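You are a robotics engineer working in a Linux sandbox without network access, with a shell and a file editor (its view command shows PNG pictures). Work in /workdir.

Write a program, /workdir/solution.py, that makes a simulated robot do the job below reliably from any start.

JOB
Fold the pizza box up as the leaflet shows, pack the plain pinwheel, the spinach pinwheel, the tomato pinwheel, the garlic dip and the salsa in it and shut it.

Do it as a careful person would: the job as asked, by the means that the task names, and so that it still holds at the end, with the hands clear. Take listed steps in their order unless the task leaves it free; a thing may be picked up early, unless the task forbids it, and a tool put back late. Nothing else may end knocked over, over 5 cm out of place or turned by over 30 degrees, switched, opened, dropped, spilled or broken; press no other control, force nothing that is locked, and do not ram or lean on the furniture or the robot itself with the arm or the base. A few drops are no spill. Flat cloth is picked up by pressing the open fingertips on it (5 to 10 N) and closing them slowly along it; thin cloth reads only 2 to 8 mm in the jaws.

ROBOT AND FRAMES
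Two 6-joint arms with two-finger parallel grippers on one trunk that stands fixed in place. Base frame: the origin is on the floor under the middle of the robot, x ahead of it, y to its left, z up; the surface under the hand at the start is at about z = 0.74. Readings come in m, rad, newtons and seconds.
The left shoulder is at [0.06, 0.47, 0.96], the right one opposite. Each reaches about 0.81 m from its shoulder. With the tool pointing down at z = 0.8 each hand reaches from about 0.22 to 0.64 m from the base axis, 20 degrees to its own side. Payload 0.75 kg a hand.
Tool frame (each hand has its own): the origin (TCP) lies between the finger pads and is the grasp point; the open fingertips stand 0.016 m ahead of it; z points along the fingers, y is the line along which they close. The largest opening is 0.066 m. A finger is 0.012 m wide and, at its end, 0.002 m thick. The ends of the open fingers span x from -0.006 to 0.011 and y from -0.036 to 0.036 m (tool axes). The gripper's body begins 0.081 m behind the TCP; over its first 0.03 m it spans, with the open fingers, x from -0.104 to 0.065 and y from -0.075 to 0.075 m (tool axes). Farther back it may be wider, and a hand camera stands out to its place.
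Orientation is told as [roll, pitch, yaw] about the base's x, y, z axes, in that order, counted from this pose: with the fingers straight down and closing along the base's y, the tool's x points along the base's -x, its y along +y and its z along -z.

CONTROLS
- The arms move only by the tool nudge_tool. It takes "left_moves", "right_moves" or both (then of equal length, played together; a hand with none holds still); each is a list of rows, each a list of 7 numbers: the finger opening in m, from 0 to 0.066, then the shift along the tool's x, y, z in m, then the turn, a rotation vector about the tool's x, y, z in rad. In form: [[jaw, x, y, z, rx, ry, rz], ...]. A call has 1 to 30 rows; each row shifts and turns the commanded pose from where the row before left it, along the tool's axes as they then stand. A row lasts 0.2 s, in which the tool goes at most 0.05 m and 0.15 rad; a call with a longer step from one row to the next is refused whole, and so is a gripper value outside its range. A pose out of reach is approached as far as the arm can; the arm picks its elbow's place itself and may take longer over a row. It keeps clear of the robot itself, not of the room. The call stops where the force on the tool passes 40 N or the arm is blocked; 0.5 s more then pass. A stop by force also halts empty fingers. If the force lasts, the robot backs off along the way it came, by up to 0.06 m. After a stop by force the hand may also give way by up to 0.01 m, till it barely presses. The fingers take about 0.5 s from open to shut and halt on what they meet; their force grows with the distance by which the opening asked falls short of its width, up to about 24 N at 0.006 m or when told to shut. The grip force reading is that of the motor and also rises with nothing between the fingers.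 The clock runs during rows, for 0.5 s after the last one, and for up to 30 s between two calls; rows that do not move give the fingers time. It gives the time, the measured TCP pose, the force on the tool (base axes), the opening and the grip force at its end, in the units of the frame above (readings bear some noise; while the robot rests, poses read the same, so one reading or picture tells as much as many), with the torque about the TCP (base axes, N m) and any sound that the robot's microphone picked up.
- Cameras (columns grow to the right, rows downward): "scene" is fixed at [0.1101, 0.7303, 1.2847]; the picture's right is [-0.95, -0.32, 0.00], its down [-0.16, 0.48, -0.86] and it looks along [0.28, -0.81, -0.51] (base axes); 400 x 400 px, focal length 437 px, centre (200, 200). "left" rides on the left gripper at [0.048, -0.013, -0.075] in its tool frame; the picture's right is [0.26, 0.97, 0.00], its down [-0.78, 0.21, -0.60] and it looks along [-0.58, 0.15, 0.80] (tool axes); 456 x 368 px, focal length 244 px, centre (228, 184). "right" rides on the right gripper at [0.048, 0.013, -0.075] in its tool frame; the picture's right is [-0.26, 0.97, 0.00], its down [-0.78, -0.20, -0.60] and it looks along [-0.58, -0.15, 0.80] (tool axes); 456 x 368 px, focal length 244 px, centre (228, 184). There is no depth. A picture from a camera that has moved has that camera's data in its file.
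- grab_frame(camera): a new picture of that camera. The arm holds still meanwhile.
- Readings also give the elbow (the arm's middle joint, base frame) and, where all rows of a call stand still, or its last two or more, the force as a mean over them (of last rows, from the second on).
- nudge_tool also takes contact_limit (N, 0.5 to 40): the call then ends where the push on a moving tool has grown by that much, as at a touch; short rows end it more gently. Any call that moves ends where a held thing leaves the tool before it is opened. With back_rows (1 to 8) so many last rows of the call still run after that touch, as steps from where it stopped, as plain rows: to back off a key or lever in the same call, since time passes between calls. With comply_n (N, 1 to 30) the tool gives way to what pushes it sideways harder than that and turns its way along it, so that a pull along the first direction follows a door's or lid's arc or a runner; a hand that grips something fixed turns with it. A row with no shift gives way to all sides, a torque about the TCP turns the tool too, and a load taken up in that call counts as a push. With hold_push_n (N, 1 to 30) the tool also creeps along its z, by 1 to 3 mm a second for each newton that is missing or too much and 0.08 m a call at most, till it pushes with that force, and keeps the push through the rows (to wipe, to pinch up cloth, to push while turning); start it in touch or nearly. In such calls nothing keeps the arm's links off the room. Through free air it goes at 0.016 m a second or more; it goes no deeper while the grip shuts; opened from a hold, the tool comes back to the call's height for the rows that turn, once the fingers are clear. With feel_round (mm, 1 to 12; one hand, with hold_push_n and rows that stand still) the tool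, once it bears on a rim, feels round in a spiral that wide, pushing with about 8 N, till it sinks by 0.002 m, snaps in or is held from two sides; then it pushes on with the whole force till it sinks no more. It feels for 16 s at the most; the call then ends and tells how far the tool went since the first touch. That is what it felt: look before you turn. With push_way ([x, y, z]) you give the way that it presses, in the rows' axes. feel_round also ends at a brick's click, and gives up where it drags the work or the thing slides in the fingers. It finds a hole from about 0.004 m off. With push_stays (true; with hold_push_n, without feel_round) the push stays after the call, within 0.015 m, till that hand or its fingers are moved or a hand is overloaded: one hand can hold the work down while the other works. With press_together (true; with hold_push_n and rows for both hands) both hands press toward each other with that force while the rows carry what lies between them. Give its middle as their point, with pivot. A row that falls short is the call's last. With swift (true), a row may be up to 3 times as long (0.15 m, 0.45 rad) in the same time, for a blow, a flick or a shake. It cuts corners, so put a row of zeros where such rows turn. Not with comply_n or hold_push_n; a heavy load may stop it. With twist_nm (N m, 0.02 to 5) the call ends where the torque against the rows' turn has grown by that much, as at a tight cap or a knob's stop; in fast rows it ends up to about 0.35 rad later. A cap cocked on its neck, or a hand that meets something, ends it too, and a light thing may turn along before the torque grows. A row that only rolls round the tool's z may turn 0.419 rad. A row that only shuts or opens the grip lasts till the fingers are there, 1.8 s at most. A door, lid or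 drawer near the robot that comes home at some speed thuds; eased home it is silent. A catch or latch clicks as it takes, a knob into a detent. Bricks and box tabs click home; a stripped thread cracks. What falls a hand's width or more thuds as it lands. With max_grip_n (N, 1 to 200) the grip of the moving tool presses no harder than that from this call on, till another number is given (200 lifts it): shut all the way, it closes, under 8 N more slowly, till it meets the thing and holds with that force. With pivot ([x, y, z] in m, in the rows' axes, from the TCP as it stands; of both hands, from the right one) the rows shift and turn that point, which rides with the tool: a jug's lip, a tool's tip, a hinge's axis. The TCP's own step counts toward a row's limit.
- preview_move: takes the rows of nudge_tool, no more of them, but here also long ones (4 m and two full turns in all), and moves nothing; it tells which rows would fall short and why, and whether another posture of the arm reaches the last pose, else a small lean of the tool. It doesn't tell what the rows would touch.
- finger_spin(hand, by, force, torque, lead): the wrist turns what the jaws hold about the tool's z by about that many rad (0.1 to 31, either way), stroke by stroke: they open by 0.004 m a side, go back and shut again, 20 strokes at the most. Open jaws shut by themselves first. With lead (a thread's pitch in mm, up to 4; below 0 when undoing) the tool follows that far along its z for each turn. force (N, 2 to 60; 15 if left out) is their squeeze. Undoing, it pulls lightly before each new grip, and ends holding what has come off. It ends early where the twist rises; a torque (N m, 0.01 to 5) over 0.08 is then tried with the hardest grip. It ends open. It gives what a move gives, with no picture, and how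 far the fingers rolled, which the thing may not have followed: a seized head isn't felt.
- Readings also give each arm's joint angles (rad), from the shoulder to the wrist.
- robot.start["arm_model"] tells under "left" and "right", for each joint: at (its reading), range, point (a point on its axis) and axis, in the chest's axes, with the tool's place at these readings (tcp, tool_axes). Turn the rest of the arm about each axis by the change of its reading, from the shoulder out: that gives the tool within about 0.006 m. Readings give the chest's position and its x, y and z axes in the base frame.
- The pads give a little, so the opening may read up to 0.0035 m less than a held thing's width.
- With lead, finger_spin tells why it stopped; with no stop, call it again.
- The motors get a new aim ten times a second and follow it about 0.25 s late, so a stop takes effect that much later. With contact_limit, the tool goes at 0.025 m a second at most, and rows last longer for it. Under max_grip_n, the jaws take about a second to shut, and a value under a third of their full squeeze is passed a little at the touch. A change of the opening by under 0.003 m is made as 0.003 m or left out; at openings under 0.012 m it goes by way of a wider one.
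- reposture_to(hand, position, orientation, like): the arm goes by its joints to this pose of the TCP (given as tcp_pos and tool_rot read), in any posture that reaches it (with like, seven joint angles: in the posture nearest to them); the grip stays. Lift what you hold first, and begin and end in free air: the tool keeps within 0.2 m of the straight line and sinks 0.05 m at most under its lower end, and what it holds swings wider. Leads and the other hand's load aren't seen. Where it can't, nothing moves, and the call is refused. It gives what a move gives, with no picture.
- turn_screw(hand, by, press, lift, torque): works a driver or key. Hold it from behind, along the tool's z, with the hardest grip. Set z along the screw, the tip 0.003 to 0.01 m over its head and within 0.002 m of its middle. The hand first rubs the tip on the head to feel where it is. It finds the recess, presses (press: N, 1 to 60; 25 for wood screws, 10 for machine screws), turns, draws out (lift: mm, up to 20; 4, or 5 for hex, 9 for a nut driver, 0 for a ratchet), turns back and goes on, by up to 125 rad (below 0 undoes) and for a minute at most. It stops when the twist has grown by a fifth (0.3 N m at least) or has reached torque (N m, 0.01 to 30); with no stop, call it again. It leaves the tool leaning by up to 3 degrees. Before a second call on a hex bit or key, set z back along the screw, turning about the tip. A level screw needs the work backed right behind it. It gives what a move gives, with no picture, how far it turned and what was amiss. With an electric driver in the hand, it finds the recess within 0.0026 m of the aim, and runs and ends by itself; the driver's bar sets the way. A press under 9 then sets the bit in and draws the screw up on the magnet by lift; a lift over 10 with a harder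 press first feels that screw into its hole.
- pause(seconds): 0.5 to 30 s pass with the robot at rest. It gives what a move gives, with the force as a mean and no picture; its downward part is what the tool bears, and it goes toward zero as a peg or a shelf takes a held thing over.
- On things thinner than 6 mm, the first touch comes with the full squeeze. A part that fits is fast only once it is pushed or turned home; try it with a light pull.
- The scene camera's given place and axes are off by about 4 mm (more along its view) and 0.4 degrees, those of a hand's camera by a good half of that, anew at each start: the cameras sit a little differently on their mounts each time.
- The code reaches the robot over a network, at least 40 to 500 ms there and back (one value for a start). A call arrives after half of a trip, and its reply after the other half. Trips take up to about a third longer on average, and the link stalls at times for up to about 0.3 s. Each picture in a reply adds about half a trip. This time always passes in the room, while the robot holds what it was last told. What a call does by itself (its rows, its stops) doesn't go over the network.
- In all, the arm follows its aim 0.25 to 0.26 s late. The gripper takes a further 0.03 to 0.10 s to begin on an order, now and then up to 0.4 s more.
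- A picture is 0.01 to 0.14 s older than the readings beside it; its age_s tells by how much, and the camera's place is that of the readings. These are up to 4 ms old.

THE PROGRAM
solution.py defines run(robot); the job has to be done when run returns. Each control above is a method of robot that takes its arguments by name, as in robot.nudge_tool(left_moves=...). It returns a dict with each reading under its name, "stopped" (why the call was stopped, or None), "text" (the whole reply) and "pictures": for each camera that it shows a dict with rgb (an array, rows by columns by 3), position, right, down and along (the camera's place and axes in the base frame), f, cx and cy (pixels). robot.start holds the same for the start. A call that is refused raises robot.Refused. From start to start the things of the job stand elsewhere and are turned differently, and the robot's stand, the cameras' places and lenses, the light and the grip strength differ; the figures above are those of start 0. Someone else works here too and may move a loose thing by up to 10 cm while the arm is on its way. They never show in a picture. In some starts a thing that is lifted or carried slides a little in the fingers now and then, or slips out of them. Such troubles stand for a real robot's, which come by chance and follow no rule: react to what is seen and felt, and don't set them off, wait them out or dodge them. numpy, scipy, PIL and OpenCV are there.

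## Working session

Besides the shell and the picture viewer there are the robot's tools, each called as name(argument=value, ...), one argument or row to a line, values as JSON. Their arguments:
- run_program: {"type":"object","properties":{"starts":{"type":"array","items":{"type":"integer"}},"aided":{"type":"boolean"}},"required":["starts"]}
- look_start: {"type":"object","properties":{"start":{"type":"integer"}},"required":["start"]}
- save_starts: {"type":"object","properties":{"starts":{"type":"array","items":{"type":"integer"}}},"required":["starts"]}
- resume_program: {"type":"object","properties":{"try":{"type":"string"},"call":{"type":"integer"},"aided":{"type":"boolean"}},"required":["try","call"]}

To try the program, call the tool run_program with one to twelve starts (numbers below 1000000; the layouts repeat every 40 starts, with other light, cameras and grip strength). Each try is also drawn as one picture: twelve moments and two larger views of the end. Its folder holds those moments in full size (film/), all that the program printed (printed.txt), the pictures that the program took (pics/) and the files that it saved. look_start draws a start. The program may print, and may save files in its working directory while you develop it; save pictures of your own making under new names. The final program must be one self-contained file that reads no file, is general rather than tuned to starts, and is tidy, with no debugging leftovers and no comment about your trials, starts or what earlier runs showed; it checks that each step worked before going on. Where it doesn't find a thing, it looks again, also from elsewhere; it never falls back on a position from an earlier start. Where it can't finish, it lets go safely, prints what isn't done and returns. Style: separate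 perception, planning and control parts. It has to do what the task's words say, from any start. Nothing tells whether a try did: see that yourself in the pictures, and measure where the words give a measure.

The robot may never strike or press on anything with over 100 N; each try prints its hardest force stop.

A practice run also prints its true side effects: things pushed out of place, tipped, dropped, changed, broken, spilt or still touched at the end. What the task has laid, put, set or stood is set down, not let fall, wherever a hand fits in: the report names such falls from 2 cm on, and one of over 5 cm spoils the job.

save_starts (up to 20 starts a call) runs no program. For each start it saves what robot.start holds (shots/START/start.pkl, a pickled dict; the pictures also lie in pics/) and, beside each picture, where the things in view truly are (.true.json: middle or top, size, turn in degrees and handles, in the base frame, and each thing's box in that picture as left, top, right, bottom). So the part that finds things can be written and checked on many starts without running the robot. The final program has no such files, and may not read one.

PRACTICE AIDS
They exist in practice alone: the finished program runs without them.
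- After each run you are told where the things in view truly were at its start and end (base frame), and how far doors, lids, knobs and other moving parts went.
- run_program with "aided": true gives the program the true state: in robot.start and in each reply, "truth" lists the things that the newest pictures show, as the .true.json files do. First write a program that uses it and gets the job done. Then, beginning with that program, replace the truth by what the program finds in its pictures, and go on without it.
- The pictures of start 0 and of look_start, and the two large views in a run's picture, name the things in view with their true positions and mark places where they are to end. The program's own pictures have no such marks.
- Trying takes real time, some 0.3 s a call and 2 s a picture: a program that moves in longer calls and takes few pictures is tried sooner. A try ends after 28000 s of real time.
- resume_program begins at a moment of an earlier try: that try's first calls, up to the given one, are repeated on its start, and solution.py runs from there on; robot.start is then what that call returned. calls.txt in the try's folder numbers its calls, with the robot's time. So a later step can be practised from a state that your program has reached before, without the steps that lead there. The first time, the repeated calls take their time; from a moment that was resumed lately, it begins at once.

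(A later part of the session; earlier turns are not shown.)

```bash
cd /workdir && cat src/d_arm.py src/e_work.py src/f_job.py
```

```text
# ======================================================================================
# CONTROL
# ======================================================================================

STIFFNESS = np.array([43, 265, 227, 10.4, 37, 10.4])     # of the joints' servos, N m per rad
ROW_SHIFT, ROW_TURN, ROWS = 0.049, 0.148, 30


def servo_lag(hand, q):
    """How far the joints come to rest off their command: by their load, and either way by friction."""
    load = gravity_torques(hand, q)
    sag = np.array([-0.6, 0, 0, 1, 1.3, -1.3]) + load * [0, 3.2, 3, 16, 12, 0]
    friction = np.array([6, 3, 8.5, 3, 3, 6]) + np.abs(load) * [0, 1.6, 0, 0, 0, 0]
    return sag * 1e-3, friction * 1e-3


class Arm:
    """Moves one hand along true poses, making up for the servos' lag and the readings' errors."""

    def __init__(self, robot, hand, tracker):
        self.robot, self.hand, self.tracker = robot, hand, tracker
        self._read(robot.start)
        self._start_afresh()
        self.jaw, self.lost = min(OPEN, self.width), False

    def _read(self, reply):
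        self.reply = reply
        rough = np.delete(reply[self.hand + "_joint angles"], 2)
        fine = arm_joints(self.hand, read_pose(reply, self.hand), rough)
        self.q = fine if fine is not None and np.abs(fine - rough).max() < 0.004 else rough
        self.width = reply[self.hand + "_width"] / MM
        self.squeeze = reply[self.hand + "_gripper_force"]

    def _start_afresh(self):
        self.aim_q, self.heading, self.push = self.q, np.zeros(6), FREE
        self.trim, self.anchored = np.zeros(6), False
        self.command = arm_chain(self.hand, self.q - servo_lag(self.hand, self.q)[0])[0] @ TIP_TO_TCP

    @property
    def pose(self):
        return self.tracker.hand_pose(self.hand, self.q)

    @property
    def aim(self):
        return self.tracker.hand_pose(self.hand, self.aim_q)

    def _rows_to(self, q, jaw, push):
        self.heading = np.clip(self.heading + (q - self.aim_q) / 0.001, -1, 1)
        self.aim_q, self.jaw, self.push = q, jaw, push
        T, axes, points = arm_chain(self.hand, q)
        sag, friction = servo_lag(self.hand, q)
        torques = np.cross(axes, T[:3, 3] - points) @ push[0] + axes @ np.cross(T[:3, 1], push[1]) * MM
        lead = torques / STIFFNESS + friction * self.heading - sag + self.trim
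        target = arm_chain(self.hand, q + lead)[0] @ TIP_TO_TCP
        whole = inverse(self.command) @ target
        count = np.ceil(max(np.linalg.norm(whole[:3, 3]) / ROW_SHIFT,
                            np.linalg.norm(rotation_vector(whole)) / ROW_TURN, 1e-9))
        rows = []
        for left in range(int(count), 0, -1):
            step = blend(np.eye(4), inverse(self.command) @ target, 1 / left)
            rows.append([float(v) for v in (np.clip(jaw, 0, OPEN) * MM, *step[:3, 3], *rotation_vector(step))])
            self.command = self.command @ step
        self.command = target
        return rows

    def _play(self, marks, **options):
        """Goes through marks of (joints, jaw, push); True if it got to the last one."""
        done, rows = 0, []
        while done < len(marks) or rows:
            while done < len(marks) and len(rows) < ROWS:
                rows += [(done, row) for row in self._rows_to(*marks[done])]
                done += 1
            batch, rows = rows[:ROWS], rows[ROWS:]
            self._read(self.robot.nudge_tool(**{self.hand + "_moves": [row for _, row in batch]}, **options))
            why = self.reply["stopped"]
            if why or any("out of reach" in key for key in self.reply):
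                self._start_afresh()
                row = re.search(r"row (\d+)", why or "")
                if not (row and "left the tool" in why):
                    return False
                self.lost = True
                done, rows = batch[min(int(row[1]), len(batch)) - 1][0], []
        return True

    def follow(self, way, pace=1.0, **options):
        """Goes straight from each step's pose to the next; `pace` 1 is 0.1 m or 25 degrees a second."""
        marks, start = [(self.aim_q, self.jaw, self.push)], self.aim
        for step in way:
            q, jaw, push = marks[-1]
            whole = inverse(start) @ step.pose
            length = max(np.linalg.norm(whole[:3, 3]) / 0.02, np.linalg.norm(rotation_vector(whole)) / 0.087)
            for k in steps(0, 1, pace / max(length, 1e-6)):
                q = self.tracker.joints_for(self.hand, blend(start, step.pose, k), q)
                if q is None:
                    raise Trouble(f"the {self.hand} hand cannot reach")
                marks.append((q, jaw if step.jaw is None else jaw + k * (step.jaw - jaw),
                              push + k * (step.push - push)))
            start = step.pose
        return self._play(marks[1:], **options)

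    def move(self, target=None, jaw=None, push=FREE, **options):
        return self.follow([Step(self.aim if target is None else target, jaw, push)], **options)

    def swing(self, postures, jaw=None):
        """Goes through free air by the joints, from each posture to the next."""
        marks, start = [], self.aim_q
        self.trim = np.zeros(6)
        for posture in postures:
            travel = np.abs(posture - start) @ [0.5, 0.5, 0.4, 0.2, 0.2, 0]
            for k in steps(0, 1, min(0.045 / max(travel, 1e-6), 0.11 / max(np.abs(posture - start).max(), 1e-6))):
                marks.append((start + k * (posture - start), self.jaw if jaw is None else jaw, FREE))
            start = posture
        return self._play(marks)

    def anchor(self):
        """In free air, gives the robot an absolute command, from which the rows can then be counted."""
        if self.anchored:
            return
        try:
            self._read(self.robot.reposture_to(
                hand=self.hand, position=self.command[:3, 3].tolist(), like=list(self.reply[self.hand + "_joint angles"]),
                orientation=Rotation.from_matrix((self.command @ DOWN)[:3, :3]).as_euler("xyz").tolist()))
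            self.anchored = True
        except self.robot.Refused:
            pass

    def settle(self, within=1.0):
        """In free air, coaxes the joints to their aims till the hand is that many millimetres off at most."""
        for _ in range(4):
            off = inverse(self.aim) @ self.pose
            if np.linalg.norm(off[:3, 3]) < within * MM and np.linalg.norm(rotation_vector(off)) < within * 0.008:
                return
            short = self.aim_q - self.q
            behind = np.abs(short) > 0.0008
            self.trim += np.where(behind & (short * self.heading > 0.5 * np.abs(short)), 0.8 * short, 0)
            self.heading = np.where(behind, np.sign(short), self.heading)
            self._play([(self.aim_q, self.jaw, FREE)])

    def grip(self, force=200, jaw=0.0):
        return self.move(jaw=jaw, push=self.push, max_grip_n=force)

    def wait(self, seconds):
        self._read(self.robot.pause(seconds=seconds))

    def sight(self):
        rgb = self.robot.grab_frame(camera=self.hand)["pictures"][self.hand]["rgb"]
        return self.tracker.sight(self.hand, self.q, self.heading, self.width, rgb)


class Workplace:
    """Both arms with what is known about the room: goes to places and looks at things."""

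    def __init__(self, robot):
        self.tracker = Tracker(robot.start)
        self.arms = {hand: Arm(robot, hand, self.tracker) for hand in SIGN}
        self.left, self.right = self.arms["left"], self.arms["right"]
        self.room = Room(self.tracker, self.arms)
        self.tray = self.view = None

    @property
    def box(self):
        return self.tracker.box

    def go(self, arm, goal, jaw=OPEN):
        """Through free air to a pose or a posture."""
        q = goal if np.ndim(goal) == 1 else self.tracker.joints_for(arm.hand, goal)
        if q is None:
            raise Trouble(f"the {arm.hand} hand cannot reach")
        arm.anchor()
        if not arm.swing(self.room.route(arm.hand, q, max(jaw, arm.jaw)), jaw):
            raise Trouble(f"the {arm.hand} arm was stopped on its way")

    def park(self, arm):
        rest = pose(position=(0.29, -0.52 * SIGN[arm.hand], 1.06)) @ DOWN
        if np.linalg.norm((arm.pose - rest)[:3, 3]) > 0.03:
            self.go(arm, rest)

    def look(self, arm, search=0.0):
        sight = arm.sight()
        verdict = self.tracker.correct(sight, search)
        self.view = self.tracker.camera(arm.hand, arm.q, arm.heading), sight.picture
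        return verdict

    def look_at(self, arm, target, distances, like=DOWN, spread=30):
        """Takes the nearest of some viewpoints of a place."""
        views = self.room.viewpoints(arm.hand, np.asarray(target), like, distances, spread, 8)
        views = views or self.room.viewpoints(arm.hand, np.asarray(target), like, (0.15, 0.55), 80, 4)
        if not views:
            raise Trouble(f"the {arm.hand} hand finds nowhere to look from")
        self.go(arm, min(views, key=lambda q: travel(q, arm.q)))

    def find_box(self, arm, within=0.13):
        """Looks for the box from high up, wherever it has got to."""
        for attempt in range(6):
            self.look_at(arm, apply(self.box.floor, (0, self.room.random.uniform(-0.08, 0.05), 0)), (0.34, 0.46),
                         spread=20 + 10 * attempt)
            if self.look(arm, within) == FITS and self.tracker.last.matched > 300:
                return
        raise Trouble("the box is not to be seen")

    def study(self, arm, spots, measures, within, distances=(0.14, 0.3), tries=4):
        """Looks at some spots, given as hand poses, till the doubt about some measures is small."""
        for attempt in range(tries):
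            views = [q for T in spots for q in self.room.viewpoints(
                arm.hand, T[:3, 3], T, distances, 45 + 10 * attempt, 40 // len(spots))]
            if not views:
                distances = (distances[0], distances[1] + 0.1)
                continue
            self.go(arm, min(views, key=lambda q: np.log(self.tracker.doubt(measures, arm.hand, q) + within / 2)
                             + 0.25 * travel(q, arm.q)))
            verdict = self.look(arm)
            if verdict == DIFFERS and self.look(arm, 0.05) != FITS:
                self.find_box(arm)
            elif verdict == FITS and self.tracker.doubt(measures) < within:
                return

    def check(self, arm, creases):
        """Looks how far some creases are bent."""
        places = [apply(self.box.frame(name), PANELS[name].outline.mean(0)) for name in creases]
        spots = [leaning(arm.hand, place, 15) @ turn(Z, roll) for place in places for roll in (-70, 0, 70)]
        self.study(arm, spots, self.tracker.bends(creases), 1.5)

    def survey(self):
        """Finds the blank and what stands round it, and learns the errors of both arms on the blank's outline."""
        right, left = self.right, self.left
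        for arm in (right, left):
            arm.anchor()
        self.park(left)
        self.find_box(right, 0.2)
        self.room.things["unseen"] = [block(np.eye(4), (500, -900, 740), (900, 900, 1010), 0),
                                      block(np.eye(4), (150, 0, 740), (900, 900, 870), 0)]
        self._learn_arm(right, [(u, v) for u in (-120, 120) for v in (-260, -120, 100)], 3)
        leaflet = self._find(right, find_leaflet, (0.66, -0.2, 0.84), turn(Y, -50) @ DOWN, "leaflet")
        self.room.things["leaflet"] = [block(leaflet, -LEAFLET / 2 * [0, 1, 0], LEAFLET * [0, 0.5, 1] + [150, 0, 0], 14)]
        self.room.things["unseen"] = [block(np.eye(4), (150, 0, 740), (900, 900, 870), 0)]
        self._learn_arm(right, [(u, v) for u in (-120, 120) for v in (-260, -120, 100)], 4)
        self.park(right)
        self._learn_arm(left, [(u, 150) for u in (-100, 0, 100)], 3, (0.28, 0.42))
        self.tray = self._find(left, find_tray, (0.44, 0.2, TABLE), DOWN, "tray")
        self.room.things["tray"] = [block(self.tray, -TRAY / 2 * [1, 1, 0], TRAY / 2 + [0, 0, 19], 8)]
        self.look_at(left, (0.43, 0.42, TABLE), (0.36, 0.46))
        self.look(left)
        self.room.things["clutter"] = [block(np.eye(4), (*spots.min(0) / MM, 740), (*spots.max(0) / MM, 855), 10)
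                                       for spots in find_clutter(*self.view)]
        del self.room.things["unseen"]
        self._learn_arm(left, [(u, 150) for u in (-100, 0, 100)], 4)

    def _learn_arm(self, arm, places, looks, distances=(0.14, 0.36)):
        spots = [leaning(arm.hand, apply(self.box.floor, np.array([u, v, 0]) * MM), 30) @ turn(X, lean) @ turn(Z, roll)
                 for (u, v), (lean, roll) in zip(itertools.cycle(places), itertools.product((-25, 25), (-100, 0, 100)))]
        misses = np.concatenate([self.tracker.misses(arm.hand, T, "floor") for T in spots])
        joints = np.degrees(np.eye(len(FIRST_SPREAD))[PART[arm.hand, "joints"]])
        self.study(arm, spots, np.r_[misses, joints], 0, distances, looks)

    def _find(self, arm, finder, where, like, name):
        views = []
        for attempt in range(6):
            self.look_at(arm, where + self.room.random.normal(0, 0.02 * attempt, 3) * [1, 1, 0], (0.34, 0.48), like)
            self.look(arm)
            views.append(self.view)
            found = finder(views[-3:]) if len(views) > 1 else None
            if found is not None:
                return found
        raise Trouble(f"the {name} is not to be seen")


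# ======================================================================================
# THE JOB
# ======================================================================================

class Hands(Workplace):
    """Carries out actions on the box."""

    def approach(self, option, hand):
        """Brings a hand to the start of its moves, and returns them as planned after a last look from there."""
        arm = self.arms[hand]
        for _ in range(3):
            plan = option(self.box)
            misses = self.tracker.misses(hand, plan.contact, plan.panel)
            if self.tracker.doubt(misses) > 2.5:
                self.study(arm, [plan.contact], misses, 1.5, tries=2)
                plan = option(self.box)
            self.go(arm, plan.start.pose, plan.start.jaw)
            if self.look(arm) == DIFFERS:
                self.tracker.expect(slip=30)
                raise Trouble("the box is not where it was")
            fresh = option(self.box)
            if np.linalg.norm((fresh.contact - plan.contact)[:3, 3]) < 0.012:
                return fresh
        raise Trouble("the box does not keep its place")

    @contextmanager
    def doing(self, action, slip, creases):
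        """Gets the hands ready for an action, and afterwards frees them and takes over its expected result."""
        spare, option, hold = self.room.choose(action, self.box)
        if spare < -3:
            raise Trouble("there is no room for the hands")
        hand = option(self.box).hand
        arm, other, holding = self.arms[hand], self.arms[OTHER[hand]], None
        self.park(arm if hold else other)
        if hold:
            holding = self.approach(hold, other.hand)
            self.lead(other, holding["near"] + holding["press"])
        try:
            plan = self.approach(option, hand)
            try:
                yield arm, plan
                self.lead(arm, plan["leave"], max_grip_n=200)
            except Trouble:
                self.back_off(arm)
                raise
            finally:
                self.tracker.expect(plan.result, slip, creases)
        finally:
            if holding and other.push.any():
                other.follow(holding["leave"])

    @staticmethod
    def lead(arm, way, **options):
        if not arm.follow(way, **options):
            raise Trouble(f"the {arm.hand} hand was stopped")

    def back_off(self, arm):
        arm.move(jaw=max(arm.width + 14, 24), max_grip_n=200)
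        arm.move(arm.aim @ shift(z=-50))

    def lift(self, name):
        with self.doing(lifting(name), 6, {name: 9}) as (arm, plan):
            self.lead(arm, plan["near"])
            arm.settle(1.2 if self.box.angles[name] < 5 else 3)
            self.lead(arm, plan["press"])
            self.lead(arm, plan["shut"], max_grip_n=5 if "ear" in name else 8)
            self.lead(arm, plan["lean"])

    def squeeze(self, name):
        with self.doing(squeezing(name), 8, {name: 10, name.replace("side", "back ear"): 6}) as (arm, plan):
            self.lead(arm, plan["near"] + plan["press"])
            self.lead(arm, plan["shut"], max_grip_n=200)
            arm.grip()
            self.lead(arm, plan["work"] + plan["back"])

    def handle(self, action, creases, seconds=0.0, slip=9):
        with self.doing(action, slip, creases) as (arm, plan):
            self.lead(arm, plan["near"])
            arm.grip()
            if arm.width < 0.9:
                raise Trouble("the fingers missed the card")
            self.lead(arm, plan["work"])
            if seconds:
                arm.wait(seconds)
            self.lead(arm, plan["back"])

    def shove(self, action):
        with self.doing(action, 15, {}) as (arm, plan):
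            self.lead(arm, plan["near"] + plan["press"])
            self.lead(arm, plan["work"], pace=0.7)

    def make_room(self, needs, liked):
        """Moves the box if the hands lack room for the coming actions, given as (action, crease angles)
        with the next one first; True if it did."""
        spares = [self.room.choose(action, self.box.bent(angles))[0] for action, angles in needs]
        if min(spares) > 3:
            return False
        for moving, move in ((carrying, partial(self.handle, creases={})), (dragging, self.shove)):
            if moving(self.box, self.box.floor).options:
                spare, place = self.room.place_for(needs, liked, self.box, partial(moving, self.box))
                if spare > max(min(spares) + 3, -3) or spare > -3 > spares[0]:
                    move(moving(self.box, place))
                    return True
            if spares[0] > 0:
                break
        return False


class Job(Hands):
    """The leaflet's steps. Each looks at what the box is like and does the next thing, till its goal is seen to be met."""

    def achieve(self, step, creases, tries, goal):
        for _ in range(tries):
            try:
                if step():
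                    return
            except Trouble as trouble:
                print(f"{goal}: {trouble}; trying again")
            self.check(self.right, creases)
        raise Trouble(goal)

    def raise_sides(self):
        def ease(side):
            ear = side + " back ear"
            return min(self.room.choose(lifting(ear), self.box)[0], self.room.choose(tilting(side), self.box.bent({ear: 20}))[0], 5)

        for side in sorted(SIDES, key=ease, reverse=True):
            self.achieve(partial(self._raise_side, side), [side + " side", side + " back ear"], 24, f"fold the {side} side up")

    def _raise_side(self, side):
        wall, ear = side + " side", side + " back ear"
        angle = self.box.angles[wall]
        if angle > 81:
            return True
        stages = [(lifting(ear), {}), (tilting(side), {ear: 20}), (lifting(wall), {wall: 20}),
                  (squeezing(wall), {wall: 32}), (overbending(wall), {wall: 62})]
        stage = 4 if angle > 48 else 3 if angle > 28 else 2 if angle > 12 else int(self.box.angles[ear] > 12)
        if self.make_room([(stages[stage][0], {})] + stages[stage + 1:], (0.37 - 0.02 * SIDES[side], -0.2, 0)):
            return False
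        if stage in (0, 2):
            self.lift(wall if stage else ear)
        elif stage == 1:
            self.handle(tilting(side), {wall: 8, ear: 5}, 8)
        elif stage == 3:
            self.squeeze(wall)
        else:
            self.handle(overbending(wall), {wall: 6, ear: 14}, 10)

    def turn_ears_in(self, end):
        for side in SIDES:
            self.achieve(partial(self._turn_ear_in, side, end), [f"{side} {end} ear"], 8, f"turn the {side} {end} ear in")

    def _turn_ear_in(self, side, end):
        ear = f"{side} {end} ear"
        if self.box.angles[ear] > 72:
            return True
        ears = [f"{side} {end} ear" for side in SIDES]
        if not self.make_room([(rolling(name), {}) for name in ears if self.box.angles[name] <= 72], (0.36, -0.22, 0)):
            self.handle(rolling(ear), {ear: 6}, 3)
```

```bash
cd /workdir && cat dev/harness.py dev/mk.py dev/h3.py dev/h4.py dev/lib.py dev/show.py tmp/t2.py
```

```text
# ---- dev harness
import pickle,base64,time
np.set_printoptions(precision=1,suppress=True,linewidth=170)
LOG=[]
def tname(n): return 'pizza box '+n.replace('far ','left ').replace('near ','right ').replace('wing','lid wing').replace('flap','lid flap')
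SHORT={n:''.join(w[0] for w in n.split()).upper() for n in CREASES}; SHORT.update({'far wing':'FWi','near wing':'NWi','flap':'FL'})
class Spy:
    def __init__(s,robot,n=0):
        s.robot,s.start,s.Refused,s.n=robot,robot.start,robot.Refused,n; s.truth={}; s.seen=[]; s.note(robot.start)
    def note(s,r):
        if r.get('truth') is not None:
            s.seen=[t['name'] for t in r['truth']]
            for t in r['truth']: s.truth[t['name']]=t
        s.t=r.get('t',getattr(s,'t',0))
        for k in r:
            if 'reach' in k or 'sound' in k or 'hear' in k or 'short' in k: print('   !!',s.n,k[:40],str(r[k])[:80])
        if r.get('stopped'): print('   STOP',s.n,r['stopped'][:120])
    def __getattr__(s,k):
        def f(**kw):
            r=getattr(s.robot,k)(**kw); s.n+=1; s.note(r); return r
        return f
def true_box(spy,old):
    ang={n:spy.truth[tname(n)]['now'] if tname(n) in spy.seen else old.angles[n] for n in CREASES}
    B=Box(np.eye(4),ang); P=[];Q=[]
    if 'pizza box' in spy.seen: P.append([0,0,0]);Q.append(spy.truth['pizza box']['centre'])
    F=B.frames()
    for n in CREASES:
        if tname(n) in spy.seen and all(tname(m) in spy.seen for m in lineage(n)[1:-1]) and 'ear' not in n and 'wing' not in n:
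            P.append(F[n][:3,3]);Q.append(spy.truth[tname(n)]['pivot'])
    if not P: return Box(old.floor,ang)
    P,Q=np.array(P,float),np.array(Q); T=old.floor.copy(); b=spy.truth['pizza box']
    flat='pizza box' in spy.seen and b['tilt']==0 and b['centre'][2]<.7425
    if 'pizza box' in spy.seen:
        y=np.radians(b['yaw']+180)
        if flat or abs(np.angle(np.exp(1j*(y-np.arctan2(T[1,0],T[0,0])))))>.05: T[:3,:3]=spin(Z*y)
    R=Rotation.align_vectors(np.r_[Q-Q.mean(0),T[:3,:3].T*.02],np.r_[P-P.mean(0),np.eye(3)*.02])[0].as_matrix()
    if flat: R=spin(Z*np.arctan2(R[1,0],R[0,0]))
    T=pose(R,Q.mean(0)-R@P.mean(0))
    if flat: T[2,3]=TABLE+CARD*MM/2
    return Box(T,ang)
def describe(B):
    e=Rotation.from_matrix(B.floor[:3,:3]).as_euler('xyz',degrees=True); p=B.floor[:3,3]*1e3
    return '[%.0f %.0f %.1fd'%(p[0],p[1],e[2])+(' z%.0f r%.0f p%.0f'%(p[2]-741.3,e[0],e[1]) if abs(e[:2]).max()>.5 or p[2]>743 else '')+'] '+' '.join('%s=%.0f'%(SHORT[n],a) for n,a in B.angles.items() if abs(a)>=1)
def tips(A,B):
    T=inverse(B.floor)@A.pose
    return ' '.join('(%.0f %.0f %.1f)'%tuple(apply(T,[0,sg*A.width/2*MM,0])*1e3+[0,0,1.3]) for sg in((-1,1) if A.width>4 else (0,)))
TRUE=[Box(on_table(.35,-.15,0),{n:0 for n in CREASES})]
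def truth():
    if SPY.truth: TRUE[0]=true_box(SPY,TRUE[0])
    return TRUE[0]
def rep(tag,A):
    B=truth()
    print(SPY.n,tag,A.hand[0],'w%.1f g%.0f'%(A.width,A.squeeze),tips(A,B if SPY.truth else A.tracker.box),describe(B) if SPY.truth else ''); return B
def snap(cam='scene',tag=''):
    LOG.append(dict(kind='shot',tag=tag,cam=cam,pic=SPY.grab_frame(camera=cam)['pictures'][cam]))
def checkpoint(name,W):
    W.right.wait(.5)
    st=dict(n=SPY.n,truth=SPY.truth,true=TRUE[0],tracker={k:v for k,v in W.tracker.__dict__.items() if k not in('last','free_views')},things=W.room.things,
            W={k:v for k,v in W.__dict__.items() if k not in('tracker','arms','left','right','room','view')},
            arms={h:{k:v for k,v in a.__dict__.items() if k not in('robot','tracker','reply')} for h,a in W.arms.items()})
    pickle.dump(plain(st),open(f'cp_{name}.pkl','wb')); print('checkpoint',name,SPY.n,'t=%.0f'%SPY.t)
def plain(o):
    if isinstance(o,Box): return ('Box',o.floor,o.angles)
    if isinstance(o,dict): return {k:plain(v) for k,v in o.items()}
    return o
def unplain(o):
    if isinstance(o,tuple) and len(o)==3 and isinstance(o[0],str) and o[0]=='Box': return Box(*o[1:])
    if isinstance(o,dict): return {k:unplain(v) for k,v in o.items()}
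    return o
def begin(robot,make):
    global SPY
    st=unplain(pickle.loads(base64.b64decode(RESUME))) if RESUME else None
    SPY=Spy(robot,st['n'] if st else 0)
    if st: SPY.start={**robot.start,'pictures':{h:dict(right=X,down=Y,along=Z,position=X,f=1,cx=1,cy=1,rgb=np.zeros((2,2,3))) for h in SIGN}}
    W=make(SPY)
    if st:
        SPY.truth={**st['truth'],**SPY.truth}; TRUE[0]=st['true']
        W.tracker.__dict__.update(st['tracker']); W.room.things=st['things']; W.__dict__.update(st['W'])
        for h,a in W.arms.items(): a.__dict__.update(st['arms'][h])
    return W
def savelog(): pickle.dump(LOG,open('log.pkl','wb'))
_play=Arm._play
def play(s,rows,**o):
    if not rows: return True
    m=min(joint_margin(r[0]) for r in rows)
    if m<.02: print('   LIMIT',np.degrees(min((r[0] for r in rows),key=joint_margin)))
    ok=_play(s,rows,**o); LOG.append(dict(kind='move',hand=s.hand,n=SPY.n,q=s.q,aim=s.aim_q,heading=s.heading,trim=s.trim.copy(),push=s.push,rows=len(rows),err=(s.pose-s.aim)[:3,3]*1e3,f=s.reply[s.hand+'_force'])); return ok
Arm._play=play
_sight=Tracker.sight
def sight(s,*a): SPY.shot=a; return _sight(s,*a)
Tracker.sight=sight
_correct=Tracker.correct
QUIET=[False]
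def correct(s,si,search=0.):
    x,P=s.state.copy(),s.covariance.copy(); t=time.process_time(); v=_correct(s,si,search); t=time.process_time()-t; B=truth(); E=s._box(s.last.state)
    d=inverse(B.floor)@E.floor
    bad=' '.join('%s=%.0f%+.0f~%.0f'%(SHORT[n],B.angles[n],E.angles[n]-B.angles[n],s.doubt(s.bends([n]))) for n in CREASES if abs(E.angles[n]-B.angles[n])>2.5)
    tag='%s %s%s m%.0f s%.1f z%.0f'%(si.hand[0],v[:4],'*' if search else '',s.last.matched,s.last.stray,s.last.surprise)+(' err %.0f %.0f %.1fd %s'%(*(E.floor-B.floor)[:2,3]*1e3,np.degrees(np.arctan2(d[1,0],d[0,0])),bad) if SPY.truth else ' '+describe(E))
    if not QUIET[0] or v!=FITS: print(SPY.n,'  #%d'%sum(l['kind']=='shot' for l in LOG),tag)
    LOG.append(dict(kind='shot',tag=tag,cam=si.hand,args=SPY.shot[:4],pic=dict(rgb=SPY.shot[4]),x=x,P=P.astype('f8'),search=search,fit=s.last.state.copy(),white=s.white[si.hand],mount=s.mount[si.hand],lens=s.lens[si.hand],floor=B.floor,angles=B.angles,n=SPY.n,cpu=t,
                    truth={n:SPY.truth[n] for n in SPY.seen if 'pizza' not in n}))
    return v
Tracker.correct=correct
TALK=[True]
def lead(arm,way,**o):
    ok=arm.follow(way,**o)
    if TALK[0] and way: rep('   .',arm)
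    if not ok: raise Trouble(f"the {arm.hand} hand was stopped")
Hands.lead=staticmethod(lead)
_doing=Hands.doing
def doing(s,action,slip,creases):
    sp,o,h=s.room.choose(action,s.box)
    def nm(o): return o and o.func.__name__+str([tuple(a) if isinstance(a,Grasp) else a.func.__name__ if isinstance(a,partial) else a for a in o.args if not isinstance(a,np.ndarray)]).replace("'","").replace('right, ','')
    print(SPY.n,'==',nm(o),nm(h) or '','spare %.0f t=%.0f'%(sp,SPY.t)); return _doing(s,action,slip,creases)
Hands.doing=doing
import sys,glob,base64,pickle,py_compile
# mk.py exp.py [run checkpoint]
src=''.join(open(f).read() for f in sorted(glob.glob('/workdir/src/*.py')))
res=''
if len(sys.argv)>2:
    d=glob.glob(f'/workdir/runs/{int(sys.argv[2].split("_")[0]):03d}_start{sys.argv[2].split("_")[1] if "_" in sys.argv[2] else "*"}')[0]
    b=open(f'{d}/cp_{sys.argv[3]}.pkl','rb').read(); res=base64.b64encode(b).decode(); print('resume',d.split('/')[-1],pickle.loads(b)['n'])
open('/workdir/solution.py','w').write(src+open('/workdir/dev/harness.py').read()+f'RESUME="{res}"\n'+''.join(open('/workdir/dev/'+f+'.py').read() for f in sys.argv[1].split('+')))
py_compile.compile('/workdir/solution.py',doraise=True)
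def run(robot):
    W=begin(robot,Job)
    try:
        QUIET[0]=False
        W.raise_sides()
        checkpoint('a',W)
        W.turn_ears_in('front')
        checkpoint('b',W)
    finally: savelog()
def run(robot):
    W=begin(robot,Job)
    try:
        QUIET[0]=False
        needs=[(tipping_forward(),{}),(rolling_over(),{'front wall':30})]
        print([W.room.choose(a,W.box.bent(g))[0] for a,g in needs])
        if W.make_room(needs,(.38,-.16,0)): W.check(W.right,['far side'])
        with W.doing(tipping_forward(),8,{'front wall':8,'wall top':2,'inner wall':2}) as (A,plan):
            W.lead(A,plan['near']); A.grip(); W.lead(A,plan['work']); snap(); A.wait(10)
            n=len(plan['back'])//2; W.lead(A,plan['back'][:n]); W.lead(W.left,[Step(W.left.aim),Step(W.left.aim@shift(z=-90))]); W.lead(A,plan['back'][n:])
        W.check(W.right,['front wall'])
        checkpoint('c',W)
        with W.doing(rolling_over(),4,{'front wall':3,'wall top':3,'inner wall':3}) as (A,plan):
            W.lead(A,plan['near']); w=plan['work']
            for k in range(0,len(w),5): W.lead(A,w[k:k+5]); k==10 and snap()
            A.grip(); rep('grip',A); snap()
        W.park(W.left); W.check(W.right,['front wall']); snap()
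        checkpoint('d',W)
    finally: savelog()
import glob,pickle,time,json,sys
exec(''.join(open(f).read() for f in sorted(glob.glob('/workdir/src/*.py'))))
from PIL import Image, ImageDraw
np.set_printoptions(precision=1,suppress=True,linewidth=170)
SHORT={n:''.join(w[0] for w in n.split()).upper() for n in CREASES}; SHORT.update({'far wing':'FWi','near wing':'NWi','flap':'FL'})
def overlay(tr,sight,rgb,state=None,tag=''):
    state=tr.state if state is None else state
    cam=tr._view(state,sight.hand,sight.q,sight.heading)[1]; o=outline_of(tr._box(state),cam); im=rgb.copy(); P=sight.picture
    im[P.misfit(o.drawn)]=(255,0,255)
    e=~P.open&grown(P.open,1); im[e]=(0,120,255)
    g=P.card_edges(o.pixels,o.normals,3)
    for p,x in zip(o.pixels,g): cv2.circle(im,tuple(int(round(v*8)) for v in p),8,(255,0,0) if not abs(x)<2 else (0,255,0),-1,shift=3)
    im=Image.fromarray(im); ImageDraw.Draw(im).text((2,2),tag,fill=(255,255,0)); return im
def montage(ims,cols=3,sc=1,out='/workdir/tmp/m.png'):
    w,h=int(456*sc),int(368*sc); W=Image.new('RGB',(w*cols,h*((len(ims)+cols-1)//cols)))
    for k,im in enumerate(ims): W.paste(im.resize((w,h),Image.LANCZOS),((k%cols)*w,(k//cols)*h))
    W.save(out)
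def startof(s): return pickle.load(open(f'/workdir/shots/{s}/start.pkl','rb'))
def why(room,action,box,top=6):
    out=[]
    for hold in (action.holds or [None])[:2]:
      H=hold and hold(box)
      for o in ([hold] if hold else [])+list(action.options):
        plan=o(box); q=None; m={}
        def put(k,v,tag):
            if v<m.get(k,(99,))[0]: m[k]=(v,tag)
        for pn,part in plan.parts.items():
            for k,step in enumerate(part):
                tag='%s%d'%(pn[0],k); q=room.tracker.joints_for(plan.hand,step.pose,q)
                if q is None: put('FAR',-999,tag); break
                T,_,J=arm_chain(plan.hand,q); P,R=arm_balls(T,J,plan.jaw); n=2*len(FINGER_POINTS)
                put('reach',(0.602-np.linalg.norm(J[4]-J[0]))/MM,tag); put('robot',ROBOT.gap(P,R),tag)
                j=np.minimum(q-JOINT_RANGE[0],JOINT_RANGE[1]-q).argmin(); put('q%d'%j,(joint_margin(q)-.04)*200,tag); put('straight',(q[4]-.22)*200,tag)
                for name,th in room.things.items():
                    if th: put(name,Solids(th).gap(P,R),tag)
                if H and o is not hold and room.tracker.joints_for(H.hand,H.contact) is not None: put('other',Solids(room._arm_blocks(H.hand,room.tracker.joints_for(H.hand,H.contact),H.jaw,25)).gap(P,R),tag)
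                g=Solids([table_block(2)]).gap(P[n:],R[n:]); g<0 and put('table',g,tag)
                if step.box: g=Solids(box_blocks(step.box,2)).gap(P[n:],R[n:]); g<0 and put('box',g,tag)
            if q is None: break
        args=[tuple(a) if isinstance(a,Grasp) else a for a in o.args if not isinstance(a,(partial,np.ndarray))]
        out.append((min([v for v,_ in m.values()]+[99])+(1e4 if o is hold else 0),('HOLD ' if o is hold else '')+str(args)+' '+' '.join('%s=%.0f@%s'%(k,*v) for k,v in m.items() if v[0]<14)))
      for _,l in sorted(out,key=lambda t:-t[0])[:top]: print('   ',l)
      break
# show.py run cols scale idx...   overlays of logged looks -> tmp/m.png  (idx with 't' suffix: truth angles, 'r': raw)
exec(open('/workdir/dev/lib.py').read())
def load(run):
    d=glob.glob('/workdir/runs/%03d_start%s'%(int(run.split('_')[0]),run.split('_')[1] if '_' in run else '*'))[0]
    return d,[l for l in pickle.load(open(d+'/log.pkl','rb')) if l['kind']=='shot']
def setup(d,l):
    tr=Tracker(startof(int(d.split('start')[-1]))) if 'lens' not in l else Tracker.__new__(Tracker)
    if 'lens' in l: tr.mount,tr.lens,tr.white,tr.free_views={l['cam']:l['mount']},{l['cam']:l['lens']},{},{}
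    tr.state,tr.covariance=l['x'].copy(),l['P'].copy(); tr.white[l['cam']]=l['white']
    return tr,tr.sight(*l['args'],l['pic']['rgb'])
if __name__=='__main__':
    d,L=load(sys.argv[1]); ims=[]
    for a in sys.argv[4:]:
        l=L[int(a.rstrip('r'))]
        if 'x' not in l or a[-1]=='r':
            im=Image.fromarray(l['pic']['rgb']); ImageDraw.Draw(im).text((2,2),a+' '+l['tag'][:50],fill=(255,255,0)); ims.append(im); continue
        tr,si=setup(d,l); ims.append(overlay(tr,si,l['pic']['rgb'],l['fit'],a+' '+l['tag']))
    montage(ims,int(sys.argv[2]),float(sys.argv[3]))
exec(open('/workdir/dev/lib.py').read())
def offline(s):
    st=startof(s); tr=Tracker(st); L=pickle.load(open('/workdir/tmp/leaf.pkl','rb'))[s]; t=L[1]; b=t['pizza box']
    tr.state[:3]=*b['centre'][:2],np.radians((b['yaw']+360)%360-180)
    room=Room(tr,{}); del room.things['unseen']
    room.things['leaflet']=[block(on_table(*L[0])@LEAFLET_LEAN,-LEAFLET/2*[0,1,0],LEAFLET*[0,.5,1]+[150,0,0],14)]
    y=t['black serving tray']; 
    if y['size'][0]>.1: room.things['tray']=[block(on_table(*y['centre'][:2],np.radians(y['yaw'])),-np.r_[y['size'][:2],0]*500,np.r_[y['size'][:2],0]*500+[0,0,25],8)]
    return tr,room
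def pl(T): return '(%.0f %.0f %.0f)'%(*T[:2,3]*1e3,np.degrees(np.arctan2(T[1,0],T[0,0]))) if T is not None else 'None'
if __name__=='__main__':
  for s in range(20):
    tr,room=offline(s); B=tr.box; t=time.time()
    o=[room.choose(lifting(n),B)[0] for n in ('far back ear','near back ear','far front ear','near front ear')]
    line='%2d %s room %.0f ears %s'%(s,pl(B.floor),room.room_for(B),np.round(o))
    first='far' if o[0]>=min(o[1],4) else 'near'
    B=B.bent({first+' back ear':20})
    for side in (first,'near' if first=='far' else 'far'):
        n=side+' side'; e=side+' back ear'
        needs=[(squeezing(n),{n:32}),(tilting(side),{e:20}),(lifting(n),{n:20}),(overbending(n),{n:62})]+([] if side==first else [(lifting(e),{})])
        sp,P=room.place_for(needs,(.35 if side=='far' else .39,-.2,0),B,partial(carrying,B))
        line+=' | %s %.0f %s'%(side,sp,pl(P))
        if P is None: break
        B=B.placed(P).bent({n:86,e:20})
    print(line,'%.1fs'%(time.time()-t),flush=True)
```

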